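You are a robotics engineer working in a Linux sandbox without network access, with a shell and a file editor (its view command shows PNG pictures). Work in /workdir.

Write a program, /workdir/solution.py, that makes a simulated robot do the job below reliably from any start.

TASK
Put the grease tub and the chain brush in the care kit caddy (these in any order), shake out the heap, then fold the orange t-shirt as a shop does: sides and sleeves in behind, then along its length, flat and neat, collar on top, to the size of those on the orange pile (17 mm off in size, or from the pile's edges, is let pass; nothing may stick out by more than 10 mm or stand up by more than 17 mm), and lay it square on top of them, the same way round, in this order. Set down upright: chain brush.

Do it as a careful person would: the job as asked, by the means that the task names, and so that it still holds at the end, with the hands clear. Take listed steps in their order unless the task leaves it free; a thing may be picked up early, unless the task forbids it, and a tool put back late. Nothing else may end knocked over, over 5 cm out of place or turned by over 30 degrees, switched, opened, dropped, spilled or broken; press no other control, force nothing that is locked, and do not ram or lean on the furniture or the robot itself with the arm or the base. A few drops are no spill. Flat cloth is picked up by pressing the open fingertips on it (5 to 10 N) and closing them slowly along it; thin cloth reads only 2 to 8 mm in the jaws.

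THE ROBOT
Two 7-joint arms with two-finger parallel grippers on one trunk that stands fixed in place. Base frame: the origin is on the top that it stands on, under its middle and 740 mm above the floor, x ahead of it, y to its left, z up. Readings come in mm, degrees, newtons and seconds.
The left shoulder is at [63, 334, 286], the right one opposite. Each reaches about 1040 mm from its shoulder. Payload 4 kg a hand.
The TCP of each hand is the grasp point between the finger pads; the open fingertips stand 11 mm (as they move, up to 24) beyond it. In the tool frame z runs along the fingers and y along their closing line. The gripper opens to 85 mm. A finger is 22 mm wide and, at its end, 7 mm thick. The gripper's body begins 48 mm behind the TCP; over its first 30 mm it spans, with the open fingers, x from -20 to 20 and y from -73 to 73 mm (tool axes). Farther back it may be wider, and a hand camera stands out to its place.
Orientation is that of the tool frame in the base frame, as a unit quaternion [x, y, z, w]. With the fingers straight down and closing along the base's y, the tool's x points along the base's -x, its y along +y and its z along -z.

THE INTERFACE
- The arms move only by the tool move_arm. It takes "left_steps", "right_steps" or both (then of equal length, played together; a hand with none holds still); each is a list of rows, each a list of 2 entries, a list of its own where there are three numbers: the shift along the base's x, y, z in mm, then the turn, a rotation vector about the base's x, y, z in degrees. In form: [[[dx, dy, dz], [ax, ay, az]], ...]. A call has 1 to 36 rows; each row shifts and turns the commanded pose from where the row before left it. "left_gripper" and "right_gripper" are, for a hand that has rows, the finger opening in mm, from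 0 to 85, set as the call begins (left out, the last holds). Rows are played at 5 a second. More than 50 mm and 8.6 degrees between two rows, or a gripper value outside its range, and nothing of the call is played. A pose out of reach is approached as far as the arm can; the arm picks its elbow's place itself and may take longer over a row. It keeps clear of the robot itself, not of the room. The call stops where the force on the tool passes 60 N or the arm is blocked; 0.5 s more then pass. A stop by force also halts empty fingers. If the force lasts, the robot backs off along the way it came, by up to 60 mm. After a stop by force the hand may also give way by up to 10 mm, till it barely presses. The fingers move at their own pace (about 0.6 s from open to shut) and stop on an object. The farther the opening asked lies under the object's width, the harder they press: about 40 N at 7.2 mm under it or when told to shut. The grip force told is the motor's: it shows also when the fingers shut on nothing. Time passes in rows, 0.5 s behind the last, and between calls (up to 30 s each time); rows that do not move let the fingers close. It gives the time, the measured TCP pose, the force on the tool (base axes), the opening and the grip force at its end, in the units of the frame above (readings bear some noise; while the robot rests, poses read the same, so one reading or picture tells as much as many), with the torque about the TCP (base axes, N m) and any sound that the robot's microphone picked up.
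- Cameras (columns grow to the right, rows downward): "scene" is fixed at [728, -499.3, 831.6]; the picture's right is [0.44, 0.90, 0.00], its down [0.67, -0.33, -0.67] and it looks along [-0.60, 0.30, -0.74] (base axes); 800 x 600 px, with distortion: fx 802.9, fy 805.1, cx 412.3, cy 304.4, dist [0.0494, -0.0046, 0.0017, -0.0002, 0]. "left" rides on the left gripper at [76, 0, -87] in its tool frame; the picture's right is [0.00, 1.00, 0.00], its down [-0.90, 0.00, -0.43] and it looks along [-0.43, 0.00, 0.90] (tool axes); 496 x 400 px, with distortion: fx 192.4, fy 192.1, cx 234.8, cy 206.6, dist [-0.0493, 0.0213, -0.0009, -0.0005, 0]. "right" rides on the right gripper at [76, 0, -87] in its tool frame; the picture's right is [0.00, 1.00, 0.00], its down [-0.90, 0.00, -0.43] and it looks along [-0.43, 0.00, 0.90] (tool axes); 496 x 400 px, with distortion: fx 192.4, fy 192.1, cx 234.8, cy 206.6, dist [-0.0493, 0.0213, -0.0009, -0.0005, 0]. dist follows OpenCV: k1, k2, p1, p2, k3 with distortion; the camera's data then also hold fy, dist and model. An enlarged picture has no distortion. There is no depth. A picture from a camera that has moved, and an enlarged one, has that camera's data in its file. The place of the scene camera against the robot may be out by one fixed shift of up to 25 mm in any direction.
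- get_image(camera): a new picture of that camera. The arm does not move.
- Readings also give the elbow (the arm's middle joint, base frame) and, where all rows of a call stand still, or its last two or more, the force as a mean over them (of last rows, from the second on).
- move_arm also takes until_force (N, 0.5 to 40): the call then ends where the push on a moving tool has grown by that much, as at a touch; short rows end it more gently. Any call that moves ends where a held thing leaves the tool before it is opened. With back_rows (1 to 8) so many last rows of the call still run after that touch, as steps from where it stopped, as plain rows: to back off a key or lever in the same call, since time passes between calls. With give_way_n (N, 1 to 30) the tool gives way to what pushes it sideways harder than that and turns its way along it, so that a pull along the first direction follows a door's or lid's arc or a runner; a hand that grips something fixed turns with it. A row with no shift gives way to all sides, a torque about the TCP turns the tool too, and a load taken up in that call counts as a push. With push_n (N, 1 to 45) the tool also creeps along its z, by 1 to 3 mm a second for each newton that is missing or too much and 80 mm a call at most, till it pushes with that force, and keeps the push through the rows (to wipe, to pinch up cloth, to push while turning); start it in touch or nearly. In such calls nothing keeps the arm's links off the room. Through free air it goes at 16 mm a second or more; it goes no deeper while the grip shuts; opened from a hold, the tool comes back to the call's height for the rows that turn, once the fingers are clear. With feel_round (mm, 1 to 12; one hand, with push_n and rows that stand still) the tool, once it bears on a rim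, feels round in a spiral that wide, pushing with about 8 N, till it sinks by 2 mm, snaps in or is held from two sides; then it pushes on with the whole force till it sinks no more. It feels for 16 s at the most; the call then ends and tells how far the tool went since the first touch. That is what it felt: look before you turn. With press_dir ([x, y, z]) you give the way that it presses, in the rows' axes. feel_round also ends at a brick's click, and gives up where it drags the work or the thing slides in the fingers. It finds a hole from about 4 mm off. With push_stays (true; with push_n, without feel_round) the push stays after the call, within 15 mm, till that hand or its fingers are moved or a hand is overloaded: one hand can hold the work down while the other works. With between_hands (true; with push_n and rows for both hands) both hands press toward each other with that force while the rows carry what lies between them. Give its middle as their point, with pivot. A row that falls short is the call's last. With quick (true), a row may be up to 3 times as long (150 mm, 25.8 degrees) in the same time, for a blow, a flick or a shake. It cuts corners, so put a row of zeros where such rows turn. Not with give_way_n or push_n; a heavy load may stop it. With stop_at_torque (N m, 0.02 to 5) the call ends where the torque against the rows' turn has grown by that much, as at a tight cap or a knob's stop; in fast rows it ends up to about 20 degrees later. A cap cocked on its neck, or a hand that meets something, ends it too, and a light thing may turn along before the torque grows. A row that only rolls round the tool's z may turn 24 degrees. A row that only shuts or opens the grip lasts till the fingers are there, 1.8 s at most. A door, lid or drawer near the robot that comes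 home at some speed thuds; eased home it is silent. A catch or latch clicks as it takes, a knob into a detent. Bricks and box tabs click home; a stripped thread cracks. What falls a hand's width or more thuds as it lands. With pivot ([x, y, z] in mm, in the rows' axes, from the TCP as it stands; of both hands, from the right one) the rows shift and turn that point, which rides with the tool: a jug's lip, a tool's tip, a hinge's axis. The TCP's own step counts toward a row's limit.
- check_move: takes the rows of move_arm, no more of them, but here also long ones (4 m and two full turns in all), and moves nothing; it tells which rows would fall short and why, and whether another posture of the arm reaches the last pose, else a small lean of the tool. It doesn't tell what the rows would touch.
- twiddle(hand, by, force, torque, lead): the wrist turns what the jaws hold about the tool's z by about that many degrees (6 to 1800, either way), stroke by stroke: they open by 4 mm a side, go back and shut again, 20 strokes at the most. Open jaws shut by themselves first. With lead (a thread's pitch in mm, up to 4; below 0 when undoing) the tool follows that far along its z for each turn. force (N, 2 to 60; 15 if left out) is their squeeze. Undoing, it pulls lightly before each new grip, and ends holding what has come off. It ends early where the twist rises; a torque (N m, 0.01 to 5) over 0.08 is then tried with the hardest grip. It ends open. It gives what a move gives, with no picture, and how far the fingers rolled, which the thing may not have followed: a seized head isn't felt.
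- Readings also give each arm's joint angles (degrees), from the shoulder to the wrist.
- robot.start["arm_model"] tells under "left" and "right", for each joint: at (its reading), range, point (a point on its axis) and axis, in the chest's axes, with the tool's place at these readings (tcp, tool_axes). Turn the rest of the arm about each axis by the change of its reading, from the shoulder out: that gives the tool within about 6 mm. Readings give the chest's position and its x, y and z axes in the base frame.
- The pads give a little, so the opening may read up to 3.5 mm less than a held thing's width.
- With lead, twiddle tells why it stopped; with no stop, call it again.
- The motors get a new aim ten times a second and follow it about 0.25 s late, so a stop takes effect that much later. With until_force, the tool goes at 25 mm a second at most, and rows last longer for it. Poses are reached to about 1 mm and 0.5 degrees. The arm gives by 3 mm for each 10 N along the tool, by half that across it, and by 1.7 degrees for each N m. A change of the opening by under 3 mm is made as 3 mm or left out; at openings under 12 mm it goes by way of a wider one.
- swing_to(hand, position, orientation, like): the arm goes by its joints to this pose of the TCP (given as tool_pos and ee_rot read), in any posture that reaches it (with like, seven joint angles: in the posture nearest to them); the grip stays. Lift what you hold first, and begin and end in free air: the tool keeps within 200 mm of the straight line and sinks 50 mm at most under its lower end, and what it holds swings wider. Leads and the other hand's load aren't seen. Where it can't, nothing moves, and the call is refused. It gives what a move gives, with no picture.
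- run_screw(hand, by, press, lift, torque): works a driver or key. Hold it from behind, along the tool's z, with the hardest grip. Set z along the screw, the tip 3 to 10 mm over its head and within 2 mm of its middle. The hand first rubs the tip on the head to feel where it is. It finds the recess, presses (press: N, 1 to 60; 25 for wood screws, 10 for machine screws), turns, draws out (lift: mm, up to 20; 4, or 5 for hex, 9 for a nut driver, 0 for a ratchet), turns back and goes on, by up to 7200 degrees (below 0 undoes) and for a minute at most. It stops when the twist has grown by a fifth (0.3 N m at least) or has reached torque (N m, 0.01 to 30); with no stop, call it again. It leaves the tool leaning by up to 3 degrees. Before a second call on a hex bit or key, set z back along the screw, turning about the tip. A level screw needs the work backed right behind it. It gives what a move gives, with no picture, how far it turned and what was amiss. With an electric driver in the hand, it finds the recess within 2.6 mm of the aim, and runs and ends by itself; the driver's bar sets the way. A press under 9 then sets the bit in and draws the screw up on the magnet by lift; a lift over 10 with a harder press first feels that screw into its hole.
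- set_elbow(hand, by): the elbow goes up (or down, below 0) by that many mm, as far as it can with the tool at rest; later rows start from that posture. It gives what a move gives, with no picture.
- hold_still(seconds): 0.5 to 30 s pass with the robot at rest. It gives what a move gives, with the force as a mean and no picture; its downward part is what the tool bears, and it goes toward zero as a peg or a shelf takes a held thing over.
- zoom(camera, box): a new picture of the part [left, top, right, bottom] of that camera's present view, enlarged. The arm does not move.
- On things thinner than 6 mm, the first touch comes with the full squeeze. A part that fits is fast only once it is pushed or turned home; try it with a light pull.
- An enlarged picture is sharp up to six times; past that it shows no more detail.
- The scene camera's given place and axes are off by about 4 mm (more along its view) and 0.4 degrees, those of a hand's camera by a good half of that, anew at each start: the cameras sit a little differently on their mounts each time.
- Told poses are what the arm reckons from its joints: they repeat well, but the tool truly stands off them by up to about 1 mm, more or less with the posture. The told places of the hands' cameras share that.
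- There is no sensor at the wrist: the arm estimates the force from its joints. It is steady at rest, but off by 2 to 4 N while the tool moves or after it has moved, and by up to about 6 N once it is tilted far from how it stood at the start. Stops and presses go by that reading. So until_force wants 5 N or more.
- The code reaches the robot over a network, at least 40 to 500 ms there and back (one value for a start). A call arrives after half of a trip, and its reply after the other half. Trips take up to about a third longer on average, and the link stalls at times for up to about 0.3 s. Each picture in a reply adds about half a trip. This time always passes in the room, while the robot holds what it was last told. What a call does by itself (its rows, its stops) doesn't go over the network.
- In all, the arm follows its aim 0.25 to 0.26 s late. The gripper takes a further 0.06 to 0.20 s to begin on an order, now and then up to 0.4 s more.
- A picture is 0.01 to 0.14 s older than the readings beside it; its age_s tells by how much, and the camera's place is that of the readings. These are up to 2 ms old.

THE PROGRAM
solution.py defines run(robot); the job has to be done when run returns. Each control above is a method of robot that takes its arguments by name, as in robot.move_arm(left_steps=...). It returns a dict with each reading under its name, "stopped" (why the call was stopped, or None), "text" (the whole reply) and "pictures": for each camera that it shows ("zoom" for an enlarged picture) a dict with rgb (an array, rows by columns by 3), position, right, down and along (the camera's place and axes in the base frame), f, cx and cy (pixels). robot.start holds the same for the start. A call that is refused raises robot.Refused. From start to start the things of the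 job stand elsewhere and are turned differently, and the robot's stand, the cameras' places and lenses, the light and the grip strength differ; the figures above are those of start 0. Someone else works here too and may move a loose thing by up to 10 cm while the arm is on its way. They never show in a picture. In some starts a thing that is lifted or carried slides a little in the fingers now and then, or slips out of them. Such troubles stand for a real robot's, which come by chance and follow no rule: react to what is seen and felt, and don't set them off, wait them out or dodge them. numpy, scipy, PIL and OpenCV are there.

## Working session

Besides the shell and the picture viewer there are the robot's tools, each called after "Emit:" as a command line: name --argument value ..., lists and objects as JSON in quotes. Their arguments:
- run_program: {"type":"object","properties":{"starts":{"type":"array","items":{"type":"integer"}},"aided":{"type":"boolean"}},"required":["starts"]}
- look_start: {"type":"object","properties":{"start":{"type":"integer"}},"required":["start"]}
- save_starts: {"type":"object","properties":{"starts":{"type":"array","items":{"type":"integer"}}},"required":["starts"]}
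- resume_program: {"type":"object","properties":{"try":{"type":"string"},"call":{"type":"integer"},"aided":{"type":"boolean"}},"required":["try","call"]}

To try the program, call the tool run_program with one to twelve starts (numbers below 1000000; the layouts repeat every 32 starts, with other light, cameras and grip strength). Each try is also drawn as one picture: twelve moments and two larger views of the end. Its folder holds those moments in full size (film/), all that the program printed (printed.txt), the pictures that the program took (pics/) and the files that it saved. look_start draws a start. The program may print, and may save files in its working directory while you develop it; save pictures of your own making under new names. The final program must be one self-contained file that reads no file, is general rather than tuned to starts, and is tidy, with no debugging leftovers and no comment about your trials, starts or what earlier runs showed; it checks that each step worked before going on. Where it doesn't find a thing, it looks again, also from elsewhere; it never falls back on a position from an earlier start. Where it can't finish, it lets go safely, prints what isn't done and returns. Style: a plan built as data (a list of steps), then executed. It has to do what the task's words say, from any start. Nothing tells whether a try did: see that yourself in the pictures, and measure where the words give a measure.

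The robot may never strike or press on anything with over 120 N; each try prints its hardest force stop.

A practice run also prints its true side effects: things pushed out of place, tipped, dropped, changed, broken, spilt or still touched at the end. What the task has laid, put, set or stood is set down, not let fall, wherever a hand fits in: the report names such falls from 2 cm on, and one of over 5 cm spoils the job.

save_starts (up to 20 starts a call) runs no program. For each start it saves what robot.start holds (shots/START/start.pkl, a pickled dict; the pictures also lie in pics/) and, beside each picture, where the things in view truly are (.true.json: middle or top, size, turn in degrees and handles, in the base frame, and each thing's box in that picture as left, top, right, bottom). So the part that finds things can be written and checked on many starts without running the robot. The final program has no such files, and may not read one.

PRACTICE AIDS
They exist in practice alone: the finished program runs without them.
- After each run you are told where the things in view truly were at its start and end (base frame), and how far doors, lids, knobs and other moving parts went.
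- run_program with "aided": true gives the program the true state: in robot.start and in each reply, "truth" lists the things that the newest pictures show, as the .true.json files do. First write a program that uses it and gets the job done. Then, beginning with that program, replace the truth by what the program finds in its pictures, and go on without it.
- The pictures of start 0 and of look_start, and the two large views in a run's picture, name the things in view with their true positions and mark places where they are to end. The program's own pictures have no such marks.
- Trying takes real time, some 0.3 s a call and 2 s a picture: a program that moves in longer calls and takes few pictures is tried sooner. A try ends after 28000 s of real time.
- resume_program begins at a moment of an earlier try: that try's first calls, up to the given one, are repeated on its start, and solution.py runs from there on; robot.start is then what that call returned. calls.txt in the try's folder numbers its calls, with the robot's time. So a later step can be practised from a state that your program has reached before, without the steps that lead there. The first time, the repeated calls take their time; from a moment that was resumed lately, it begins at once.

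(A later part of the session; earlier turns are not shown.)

View /workdir/v/a.png

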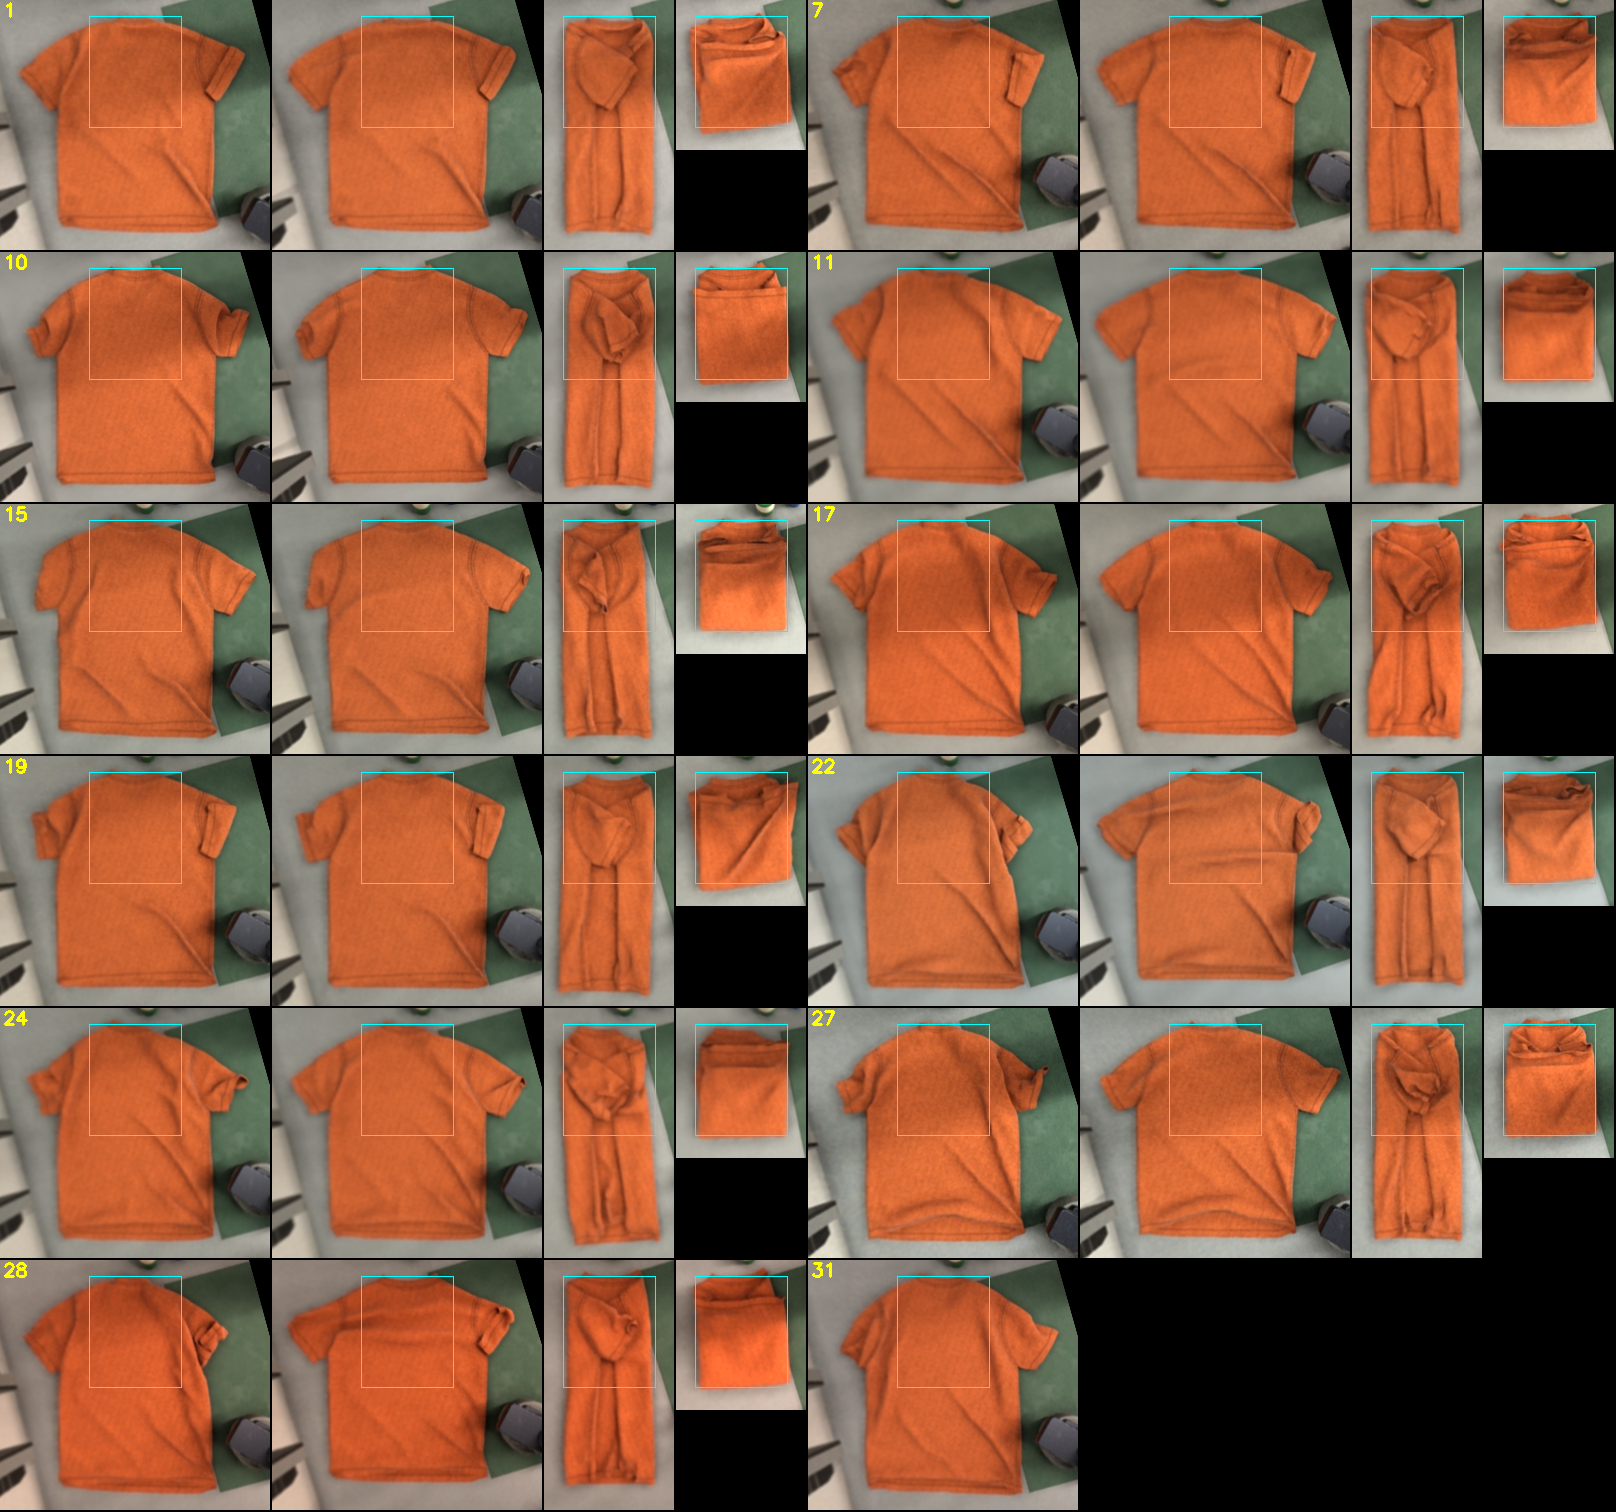

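```bash
cd /workdir && wc -l src/*.py && cat src/h_fold.py src/i_pile.py src/y_plan.py src/z_dev.py ex26.py build.sh
```

```text
  242 src/a_geometry.py
  259 src/b_arms.py
  155 src/c_vision.py
   88 src/d_handling.py
   64 src/e_shirt.py
  222 src/f_kit.py
  135 src/g_spread.py
  124 src/h_fold.py
  147 src/i_pile.py
   52 src/y_plan.py
   94 src/z_dev.py
 1582 total


# ---------------------------------------------------------------------------------------------
# Folding
# ---------------------------------------------------------------------------------------------
ARCH = np.array([[0.12, 0.45], [0.3, 0.85], [0.5, 1.0], [0.7, 0.8], [0.88, 0.3], [1.0, 0.0]])
FOLDED_WIDTH = 186.0


def cloth_points(job):
    """The places that the shirt covers, in its own frame."""
    plan, mask = job.sight
    return job.shirt.own(plan.grid[opened(mask, 3)])


def collar_top(own):
    return np.percentile(own[own[:, 1] > -60, 1], 99.7)


def side_edges(own, y, band=12):
    """Where the outline lies on either side, the wall's side first."""
    return np.percentile(own[abs(own[:, 1] - y) < band, 0], [99.5, 0.5])


def align_frame(job, lowest):
    """Lays the shirt's frame along the middle of the folded strip, with its origin at the collar's top."""
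    own, rows = cloth_points(job), np.arange(lowest, -40, 15)
    slope, offset = np.polyfit(rows, [side_edges(own, y).mean() for y in rows], 1)
    job.shirt = Frame(job.shirt.place(offset, 0), job.shirt.angle + np.degrees(np.arctan(slope)))
    job.shirt = Frame(job.shirt.place(0, collar_top(cloth_points(job))), job.shirt.angle)
    return cloth_points(job)


def find_cuff(job, side):
    """Where to pinch a sleeve: its distance from the middle line, and its y."""
    own = cloth_points(job) * [side, 1]
    upper = own[own[:, 1] > -175]
    reach = upper @ [1, 0.15]
    return upper[reach > reach.max() - 3].mean(0) - [7, 4]


def tucked_in(job, side):
    """How far the outline falls short at a shoulder or under an arm."""
    plan, mask = job.sight
    places = job.shirt.place(side * np.array([130, 150, HALF_BODY, HALF_BODY]), np.array([-38, -50, -215, -240]))
    return max(-plan.sample(depth_map(plan, mask), places).min(), 0)


def stretch_sleeves(job):
    """Draws the sleeves apart until the chest lies flat."""
    arms, shirt, sides = job.arms, job.shirt, {"left": 1, "right": -1}
    cuffs = {hand: find_cuff(job, side) for hand, side in sides.items()}
    slack = {hand: 2 * tucked_in(job, side) for hand, side in sides.items()}
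    log("cuffs", np.round(list(cuffs.values())).tolist(), "slack", np.round(list(slack.values()))) #DEV
    spots = {hand: (*shirt.place(sides[hand] * x, y), shirt.angle) for hand, (x, y) in cuffs.items()}
    arms.travel({hand: [u, v, 130, yaw] for hand, (u, v, yaw) in spots.items()})
    take_edges(arms, spots, {hand: -side * shirt.across for hand, side in sides.items()})
    ends = {hand: [*shirt.place(sides[hand] * min(x + slack[hand] + 4, 222), max(y, -135)), 18, shirt.angle] for hand, (x, y) in cuffs.items()}
    arms.go(arms.plan({hand: [moved(arms.aim[hand][:4], up=10), end, moved(end, up=-10)] for hand, end in ends.items()}, spacing=20), step=6)
    arms.grip(HANDS, 30)
    locate_shirt(job)


def turn_over(arms, targets, heights):
    """Carries the pinched cloth over in an arch, to a stop for each hand."""
    stops = {}
    for hand, target in targets.items():
        start = arms.aim[hand][:4]
        stops[hand] = [moved(start + (target - start) * share, up=heights[hand] * rise) for share, rise in ARCH]
    arms.travel(stops, step=30)
    check_hold(arms, targets)


def fold_side(job, side):
    """Folds one side with its sleeve in over the back."""
    arms, shirt, second = job.arms, job.shirt, side > 0
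    own = cloth_points(job) * [side, 1]
    hem = np.percentile(own[(own[:, 0] > 110) & (own[:, 0] < 140), 1], 0.3)
    edge, far_edge = side_edges(own, hem + 22)
    grips = {"left": (edge - 6, hem + 18), "right": find_cuff(job, side)}
    creases = {"left": (edge + far_edge + FOLDED_WIDTH) / 2, "right": FOLDED_WIDTH / 2}
    if second:
        creases = {"left": side_edges(own, hem + 50, 30)[1] + FOLDED_WIDTH, "right": side_edges(own, -110, 50)[1] + FOLDED_WIDTH}
    log("grips", side, np.round(list(grips.values())).tolist(), np.round(list(creases.values())), round(tucked_in(job, side))) #DEV
    spots = {hand: (*shirt.place(side * x, y), shirt.angle) for hand, (x, y) in grips.items()}
    arms.travel({hand: [u, v, 130, yaw] for hand, (u, v, yaw) in spots.items()})
    take_edges(arms, spots, {hand: -side * shirt.across for hand in HANDS})
    snap(job, "pinched") #DEV
    allowance = {"left": 10, "right": DEV["top"]}
    levels = {"left": 12, "right": 21 if second else 15}
    turn_over(arms, {hand: np.array([*shirt.place(side * (2 * creases[hand] - x + allowance[hand]), y), levels[hand], shirt.angle])
                     for hand, (x, y) in grips.items()}, {"left": 45, "right": 0.7 * (grips["right"][0] - creases["right"])})
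    snap(job, "carried") #DEV
    stroke_out(arms, -side * shirt.across, 22, levels)
    snap(job, "stroked") #DEV
    survey(job)


def fold_length(job):
    """Folds the hem up to the shoulders."""
    own = align_frame(job, -390)
    arms, shirt = job.arms, job.shirt
    grips = {hand: (x, own[abs(own[:, 0] - x) < 10, 1].min() + 9) for hand, x in zip(HANDS, side_edges(own, -395, 20) + [-16, 16])}
    hem = np.mean([y for x, y in grips.values()])
    log("grips", np.round(list(grips.values())).tolist(), "widths", [int(-np.diff(side_edges(own, y))[0]) for y in (-400, -330, -260, -190, -120, -60)]) #DEV
    yaws = {"left": shirt.angle + 90, "right": shirt.angle + 270}
    spots = {hand: (*shirt.place(x, y), yaws[hand]) for hand, (x, y) in grips.items()}
    arms.travel({"left": [[60, 330, 250, -20], [*spots["left"][:2], 100, yaws["left"]]],
                 "right": [[250, 80, 250, 130], [*spots["right"][:2], 100, yaws["right"]]]})
    snap(job, "before") #DEV
    if DEV["still"]:
        reach_down(arms, spots, 44)
        for gap in (34, 24, 15, 0):
            arms.go({hand: moved(arms.aim[hand], 5 * shirt.along) for hand in HANDS}, grip=gap)
    else:
        take_edges(arms, spots, {hand: shirt.along for hand in HANDS}, 44)
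    snap(job, "pinched") #DEV
    turn_over(arms, {hand: np.array([*shirt.place(x, -66 + hem - y), 26, yaws[hand]]) for hand, (x, y) in grips.items()},
              {hand: 135 for hand in HANDS})
    snap(job, "carried") #DEV
    stroke_out(arms, shirt.along, 30, {hand: 29 for hand in HANDS})
    snap(job, "stroked") #DEV
    arms.travel({"left": [moved(arms.aim["left"][:4], up=90), [*shirt.place(100, -200), 250, 0]],
                 "right": [moved(arms.aim["right"][:4], up=130), [380, 0, 260, 120]]})


# ---------------------------------------------------------------------------------------------
# Onto the pile
# ---------------------------------------------------------------------------------------------
PILE_AREA = ((-560.0, BENCH_EDGE), (-60.0, 220.0))
PILE_TOP = 62.0
FOLDED_SUM = 412.0
DRAWN_OUT = ((-0.085, 1.04), (0.09, 0.87), (0.37, 0.64), (0.645, 0.385), (0.855, 0.17))


def pass_post(arms, direction, yaw):
    """Swings the left arm between its own foot and the post, to the given side of them."""
    arms.swing("left", np.array([*(FOOT["left"] + 235 * toward(direction)), 385, direction + yaw, 0, 0]))


def go_round(arms, first, last, yaw):
    arms.travel({"left": [*(FOOT["left"] + 235 * toward(first)), 385, first + yaw]})
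    pass_post(arms, last, yaw)


def find_pile(job):
    arms = job.arms
    go_round(arms, -20, -100, -20)
    arms.travel({"left": viewpoint((-270, -30), 480, -120)})
    plan = arms.look("left").plan(*PILE_AREA, PILE_TOP - 10, 2)
    centre = plan.grid[cloth_mask(plan)].mean(0)
    arms.travel({"left": viewpoint(centre, 420, -120)})
    plan = close_look(arms, "left", centre - 190, centre + 190, PILE_TOP - 10)
    mask = cloth_mask(plan)
    centre = plan.grid[mask].mean(0)
    fits = [fit_outline(plan, mask, FOLDED, Frame(centre + 113 * toward(angle), angle)) for angle in (60, 90, 120)]
    job.pile, misfit = min(fits, key=lambda fit: np.abs(fit[1]).mean())
    log("pile", job.pile.origin.round(), round(job.pile.angle, 1), np.abs(misfit).mean().round(1)) #DEV
    go_round(arms, -100, -20, -20)


def hanging(frame, width, z):
    """Stops for both hands as they hold the folded shirt by its shoulders; the frame points the way its collar will."""
    return pair(frame.origin, frame.angle - 90, width, z, (frame.angle - 270, frame.angle + 90))


def pinch_layers(arms, shirt, places, inner, outer):
    """Pinches the folded shirt from its upper edge to a line across it, with the inner fingers kept on that line."""
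    opening, width = outer - inner, places[1] - places[0]
    line = Frame(shirt.place(places.mean(), (inner + outer) / 2), shirt.angle + 180)
    arms.grip(HANDS, opening)
    arms.steer(in_turn(hanging(line, width, 40)), cant=0)
    arms.go({hand: grazing(arms.aim[hand], opening) for hand in HANDS}, step=10)
    for gap in (*np.linspace(opening, 15, 5)[1:], 0):
        by = (opening - 15) / 8 - 0.5 if gap else 3
        arms.go({hand: grazing(moved(arms.aim[hand], by * line.along), max(gap, 10)) for hand in HANDS}, grip=gap)
    return min(arms.gap(hand) for hand in HANDS)


def take_shoulders(job):
    """Pinches all layers of the folded shirt at both its shoulders, and lifts it."""
    arms, shirt = job.arms, job.shirt
    survey(job, -120, 400, 12)
    own = cloth_points(job)
    sides = np.percentile(own[abs(own[:, 1] + 90) < 25, 0], [0.5, 99.5])
    places, top = sides + [20, -20], collar_top(own)
    edge = np.mean([own[abs(own[:, 0] - x) < 8, 1].max() for x in places])
    fold = np.mean([own[abs(own[:, 0] - x) < 15, 1].min() for x in places / 2])
    inner, width = top + np.clip(FOLDED_SUM - 2 * (top - fold) - 22, -72, -55), places[1] - places[0]
    line = Frame(shirt.place(places.mean(), (inner + edge) / 2), shirt.angle + 180)
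    log("shoulders", sides.round(), "top", top.round(), "edge", edge.round(), "L", (top - fold).round(), "inner", (inner - top).round()) #DEV
    arms.travel({"left": [*line.place(130, 60), 240, line.angle - 270]})
    arms.travel({"right": [[400, 120, 260, 130], [*line.place(-110, -20), 220, line.angle + 30]]})
    arms.steer(in_turn(hanging(line, width + 30, 130)))
    if pinch_layers(arms, shirt, places, inner, edge + 2) < 5.6:
        log("thin pinch", arms.gap("left"), arms.gap("right")) #DEV
        arms.grip(HANDS, 30)
        arms.go({hand: moved(arms.aim[hand], up=40) for hand in HANDS}, step=15)
        inner -= 14
        pinch_layers(arms, shirt, places, inner, edge - 4)
    line = Frame(shirt.place(places.mean(), inner + 9), line.angle)
    way = ((15, 55), (50, 120), (105, 175), (155, 240))
    arms.steer(in_turn(*[hanging(Frame(line.place(0, y), line.angle), width, z) for y, z in way]), step=25)
    check_hold(arms, HANDS)
    middle = (arms.aim["left"] + arms.aim["right"]) / 2
    view = arms.look("scene", arms.look("scene").box_round([[middle[0] + a, middle[1] + b, z] for a in (-130, 130) for b in (-130, 130) for z in (0, 260)]))
    log("hangs", (240 - lowest_hanging(view, middle[:2], 200)).round(), "reach", (inner - fold + 5).round()) #DEV
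    job.held = width, inner - fold + 5, top - fold - 10


def lay_on_pile(job):
    """Carries the hanging shirt round the post and draws it onto the pile, its fold first."""
    arms, pile, (width, reach, length) = job.arms, job.pile, job.held
    fold = -106 - length / 2

    def over_pile(*way):
        return in_turn(*[hanging(Frame(pile.place(0, y), pile.angle), width, PILE_TOP + z) for y, z in way])

    clear = reach + 45
    way = [Frame((10, 160), 125), Frame((-120, 90), 110), Frame((pile.origin[0] - 10, 40), (pile.angle + 100) / 2)]
    arms.steer(in_turn(*[hanging(frame, width, PILE_TOP + clear + z) for frame, z in zip(way, (-10, 0, 0))]), step=35)
    arms.steer(over_pile((-130, clear), (fold - 8, clear - 6)), step=30)
    check_hold(arms, HANDS)
    arms.steer(over_pile(*[(fold + y * reach, z * reach) for y, z in DRAWN_OUT], (fold + reach, 10)), step=20)
    check_hold(arms, HANDS)
    shots(arms) #DEV
    arms.grip(HANDS, 36)
    try:
        arms.steer(over_pile((fold + reach + 8, 14), (5, 14)), step=12, spacing=25, graze=True)
    except Trouble as trouble:
        log("stroke short", trouble) #DEV
    arms.steer({hand: [moved(arms.aim[hand][:4], up=55)] for hand in HANDS}, step=25)
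    arms.steer(in_turn(hanging(Frame(pile.place(0, -60), pile.angle), width + 50, 240)), step=25, spacing=70)
    arms.steer({"right": [[-50, 110, 260, 170], [200, 150, 300, 120]]}, spacing=70)


def pile_relief(job):
    """Places on the pile, in its own frame, with the height of the top shirt at each."""
    arms, centre, yaw = job.arms, job.pile.place(0, -112), -120
    views = []
    for side in (0, -1, 1):
        arms.travel({"left": viewpoint(centre + side * 70 * left_of(toward(yaw)), 410, yaw)}, grip=60)
        arms.untwist("left")
        views.append(close_view(arms, "left", centre - 150, centre + 150, 80))
    log("PILE", DEV["n"] - 4) #DEV
    own = np.stack(np.meshgrid(np.arange(-100, 100.0), np.arange(-235, 10.0)), -1)
    return own, relief(views, job.pile.place(own[..., 0], own[..., 1]), PILE_TOP + np.arange(-4, 62, 1.5)) - PILE_TOP


def humps(own, height, least):
    """The places that stand up, from the fold to the collar."""
    height = ndimage.gaussian_filter(height, 4) * np.all(np.abs(own - [0, -112]) < [78, 98], -1)
    found = []
    while height.max() > least and len(found) < 7:
        found.append(own.reshape(-1, 2)[np.argmax(height)])
        log("pat", found[-1], height.max().round()) #DEV
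        height[norm(own - found[-1]) < 36] = 0
    return sorted(found, key=lambda hump: hump[1])


def pat_down(job):
    """Presses the places that stand up."""
    arms, pile = job.arms, job.pile
    for least in (30, 33, 34):
        spots = [pile.place(*hump) for hump in humps(*pile_relief(job), least)]
        if not spots:
            return
        for spot in spots:
            arms.travel({"left": [*spot, PILE_TOP + 70, nearest_yaw("left", spot, pile.angle, -130)]}, grip=22)
            arms.go({"left": [moved(arms.aim["left"], up=-61)] * 2 + [arms.aim["left"]]}, step=21)
    pile_relief(job)


# ---------------------------------------------------------------------------------------------
# The plan
# ---------------------------------------------------------------------------------------------
PLAN = [
    ("make room", make_room, ()),
    ("find the care kit", look_over_kit, ()),
    ("put the grease tub in the caddy", stow, (TUB,)),
    ("put the chain brush in the caddy", stow, (BRUSH,)),
    ("open the heap", open_heap, ()),
    ("shake the shirt by its sleeves", shake_by_sleeves, ()),
    ("shake the shirt by its hem", shake_by_hem, ()),
    ("lay the shirt face down", lay_face_down, ()),
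    ("stretch the sleeves", stretch_sleeves, ()),
    ("fold the first side in", fold_side, (-1,)),
    ("fold the second side in", fold_side, (1,)),
    ("fold the shirt along its length", fold_length, ()),
    ("find the pile", find_pile, ()),
    ("lift the folded shirt", take_shoulders, ()),
    ("lay the shirt on the pile", lay_on_pile, ()),
    ("pat the shirt flat", pat_down, ()),
]


class Job:
    """What is known about the bench."""

    def __init__(self, robot):
        self.arms = Arms(robot)
        self.caddy, self.bottles, self.places = None, [], {}
        self.shirt, self.sight, self.pile = None, None, None
        self.hem, self.held = None, None


def run(robot):
    job = Job(robot)
    for name, action, arguments in PLAN:
        for attempt in range(3):
            log("==", name, "call", DEV.get("calls", 0), "pic", DEV["n"]) #DEV
            dev_save(job, name) #DEV
            try:
                action(job, *arguments)
                break
            except Trouble as trouble:
                print("TROUBLE", name, trouble)
                log("TROUBLE", trouble) #DEV
                if action is not stow:
                    return
                job.arms.grip(["right"], arguments[0]["size"][0] + 20)
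                job.arms.go({"right": backed_off(job.arms.aim["right"], 80)})
                look_over_kit(job)


import pickle, time, builtins
def log(*a):
    with open("log.txt", "a") as f: builtins.print(*a, file=f)
DEV = {"n": 0, "t": time.time(), "truth": None}
def dev_shirt(reply):
    for t in reply.get("truth") or []:
        if t["name"] == "orange t-shirt":
            DEV["truth"] = t
            return t
def dev_corners():
    t = DEV["truth"]
    return np.array([BENCH.T @ c for c in t["own_corners"] + [t["neck"]]])
def trace_move(arms, chains, first, reply, before, options):
    for line in reply["text"].split("\n"):
        if not line.startswith(("left_", "right_", "time_s", "chest", "left joints", "right joints", "stopped in row 1 (", "stops so")):
            log("   >", line[:200])
    n = len(next(iter(chains.values()))[first:first + 37])
    full = {h: chains[h][first:first + 37] if h in chains else np.tile(arms.aim[h], (n, 1)) for h in HANDS}
    sw = {h: np.linspace(arms.chain[h].swivel(before[h]), arms.chain[h].swivel(arms.joints(h)), n) for h in HANDS}
    DEV["calls"] = DEV.get("calls", 0) + 1
    for h in chains:
        c = full[h]
        cl = clearances(h, c, arms.gap(h), sw[h], arms.things, arm_balls(other(h), full[other(h)], arms.gap(other(h)), sw[other(h)])[0])
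        tight = {k: (int(v.min()), int(v.argmin())) for k, v in cl.items() if v.min() < 10}
        q = arms.measured(h)
        log("#%d %s %2d r%3.0f t%.1f" % (DEV["calls"], h[0], len(c) - 1, time.time() - DEV["t"], reply["time_s"]), np.round(q).astype(int).tolist(),
              "e%.1f" % norm(q[:3] - arms.aim[h][:3]), "F", np.round(arms.force(h)).astype(int).tolist(), "gap", arms.gap(h),
              options or "", "sw%d" % sw[h][-1], "q", " ".join("%d" % j for j in arms.joints(h)), ("TIGHT %s" % tight) if tight else "")
    DEV["t"] = time.time()
def trace_picture(arms, camera, box, reply):
    DEV["n"] += 1
    DEV["calls"] = DEV.get("calls", 0) + 1
    t = dev_shirt(reply)
    log("#%d pic" % DEV["calls"], DEV["n"], camera, "zoom" if box is not None else "", *([np.round(dev_corners()).astype(int).tolist(), "open", t["lies_open"], "top", t["top_z"]] if t else []))
    p = dict(reply["pictures"][camera if box is None else "zoom"])
    p["rgb"] = cv2.imencode(".png", p["rgb"])[1]
    pickle.dump({"pic": p, "truth": reply.get("truth"), "aim": arms.aim, "camera": camera}, open("p%03d.pkl" % DEV["n"], "wb"))
    DEV["t"] = time.time()
def dev_draw(name, plan, mask=None, points=(), lines=()):
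    im = np.ascontiguousarray(plan.rgb[:, :, ::-1])
    if mask is not None:
        cv2.drawContours(im, cv2.findContours(mask.astype(np.uint8), cv2.RETR_LIST, cv2.CHAIN_APPROX_NONE)[0], -1, (255, 255, 0), 1)
    px = lambda p: np.round((np.asarray(p)[..., :2] - plan.low) / plan.scale).astype(np.int32)
    for l in lines:
        cv2.polylines(im, [px(l)], True, (255, 0, 0), 1)
    for p in points:
        cv2.circle(im, tuple(px(p).tolist()), 4, (0, 255, 0), -1)
    cv2.imwrite("d%03d_%s.jpg" % (DEV["n"], name), im[::-1])

def dev_thing(robot, name, key="centre"):
    for t in robot.start.get("truth") or []:
        if t["name"] == name and key in t:
            return BENCH.T @ t[key]
def dev_variant(robot, n):
    return int(abs(robot.start["left_tool_pos"][0] + robot.start["right_tool_pos"][1]) * 10) % n

def dev_save(job, name):
    fr = lambda f: None if f is None else (f.origin.round(1).tolist(), round(float(f.angle), 2))
    state = {"name": name, "call": DEV.get("calls", 0), "time": job.arms.reading["time_s"], "caddy": fr(job.caddy), "bottles": [(c.round().tolist(), h) for c, h in job.bottles],
             "places": {k: fr(f) for k, f in job.places.items()}, "shirt": fr(job.shirt), "pile": fr(job.pile), "hem": job.hem, "held": job.held and [float(x) for x in job.held],
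             "aim": {h: q.round(2).tolist() for h, q in job.arms.aim.items()}}
    with open("states.txt", "a") as f: builtins.print(repr(state), file=f)
def dev_job(robot, run='', name=''):
    dev_resume(robot)
    job = Job(robot)
    st = min([s for s in DEV_STATES if run in s['run'] and name in s['name']], key=lambda s: sum(norm(np.array(s["aim"][h][:3]) - job.arms.aim[h][:3]) for h in HANDS) + abs(s.get("time", robot.start["time_s"]) - robot.start["time_s"]) * 100)
    fr = lambda f: None if f is None else Frame(*f)
    job.caddy, job.shirt, job.pile = fr(st["caddy"]), fr(st["shirt"]), fr(st["pile"])
    job.hem, job.held = st.get("hem"), st.get("held")
    job.bottles = [(np.array(c), h) for c, h in st["bottles"]]
    job.places = {k: fr(f) for k, f in st["places"].items()}
    job.arms.things = kit_rods(job)
    DEV["calls"] = st["call"]; DEV["start"] = st["run"]
    log("resumed", st["run"], st["name"], st["call"], robot.start["time_s"])
    return job
def dev_resume(robot, arms=None):
    if "arm_model" not in robot.start:
        robot.start["arm_model"] = DEV_MODEL
DEV_MODEL = {'left': {'at': [46.39, 37.13, 1.99, 43.58, -1.21, 99.3, 134.96], 'range': [[-175.0, 175.0], [-126.0, 126.0], [-175.0, 175.0], [2.0, 145.0], [-175.0, 175.0], [-117.0, 117.0], [-175.0, 175.0]], 'point': [[60.0, 330.0, -128.3], [63.9, 333.7, 0.0], [156.1, 246.2, 167.8], [239.2, 149.7, 335.4], [380.1, -0.3, 369.0], [453.9, -74.3, 386.1], [453.8, -74.5, 218.6]], 'axis': [[0.0, 0.0, -1.0], [0.7241, 0.6897, 0.0], [0.4163, -0.4371, 0.7973], [0.7046, 0.7093, 0.0209], [0.6977, -0.6978, 0.1618], [0.7071, 0.7071, 0.0001], [0.0001, 0.0, -1.0]], 'slides': [False, False, False, False, False, False, False], 'tcp': [453.8, -74.5, 76.6], 'tool_axes': [[-1.0, -0.0006, -0.0001], [-0.0006, 1.0, 0.0], [0.0001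, 0.0, -1.0]]}, 'right': {'at': [-13.77, 17.53, 31.51, 77.56, -9.08, 87.4, -135.48], 'range': [[-175.0, 175.0], [-126.0, 126.0], [-175.0, 175.0], [2.0, 145.0], [-175.0, 175.0], [-117.0, 117.0], [-175.0, 175.0]], 'point': [[60.0, -330.0, -128.3], [58.7, -335.2, 0.0], [118.7, -356.5, 200.6], [184.7, -367.0, 400.3], [337.6, -508.4, 389.8], [413.2, -582.5, 385.0], [413.3, -582.3, 217.6]], 'axis': [[0.0, 0.0, 1.0], [0.238, 0.9713, 0.0], [-0.2925, 0.0717, -0.9536], [0.6869, 0.7095, -0.1574], [-0.7126, 0.7001, 0.0453], [0.7008, 0.7134, 0.0003], [-0.0002, -0.0002, 1.0]], 'slides': [False, False, False, False, False, False, False], 'tcp': [413.4, -582.3, 75.5], 'tool_axes': [[-1.0, -0.0005, -0.0002], [-0.0005, 1.0, 0.0002], [0.0002, 0.0002, -1.0]]}}


def shots(arms, down=200, half=130):
    q = (arms.aim["left"] + arms.aim["right"]) / 2
    arms.look("scene", arms.look("scene").box_round([[q[0] + a, q[1] + b, z] for a in (-half, half) for b in (-half, half) for z in (max(q[2] - down, 0), q[2] + 20)]))




def snap(job, name):
    job.arms.look("scene")
    C = job.shirt.own(dev_corners()[:, :2]).round().astype(int)
    log("snap", name, "n%d,%d h%d,%d %d,%d" % (*C[4], *C[0], *C[1]), job.arms.gap("left"), job.arms.gap("right"))
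def end_look(job):
    survey(job, -120, 400, 12)
_run = run
def run(robot):
    v = dev_variant(robot, 4); DEV["still"] = v % 2; DEV["top"] = (2, -8)[v // 2]; log("variant", v)
    PLAN[:] = [p for p in PLAN[:[p[1] for p in PLAN].index(find_pile)] if p[1] is not stow] + [("lift the folded shirt", end_look, ())]
    _run(robot)
#!/bin/bash
cd /workdir; cat src/[a-y]_*.py src/z_dev.py "$@" > solution.py; python3 -c "import ast;ast.parse(open('solution.py').read())"; date
```

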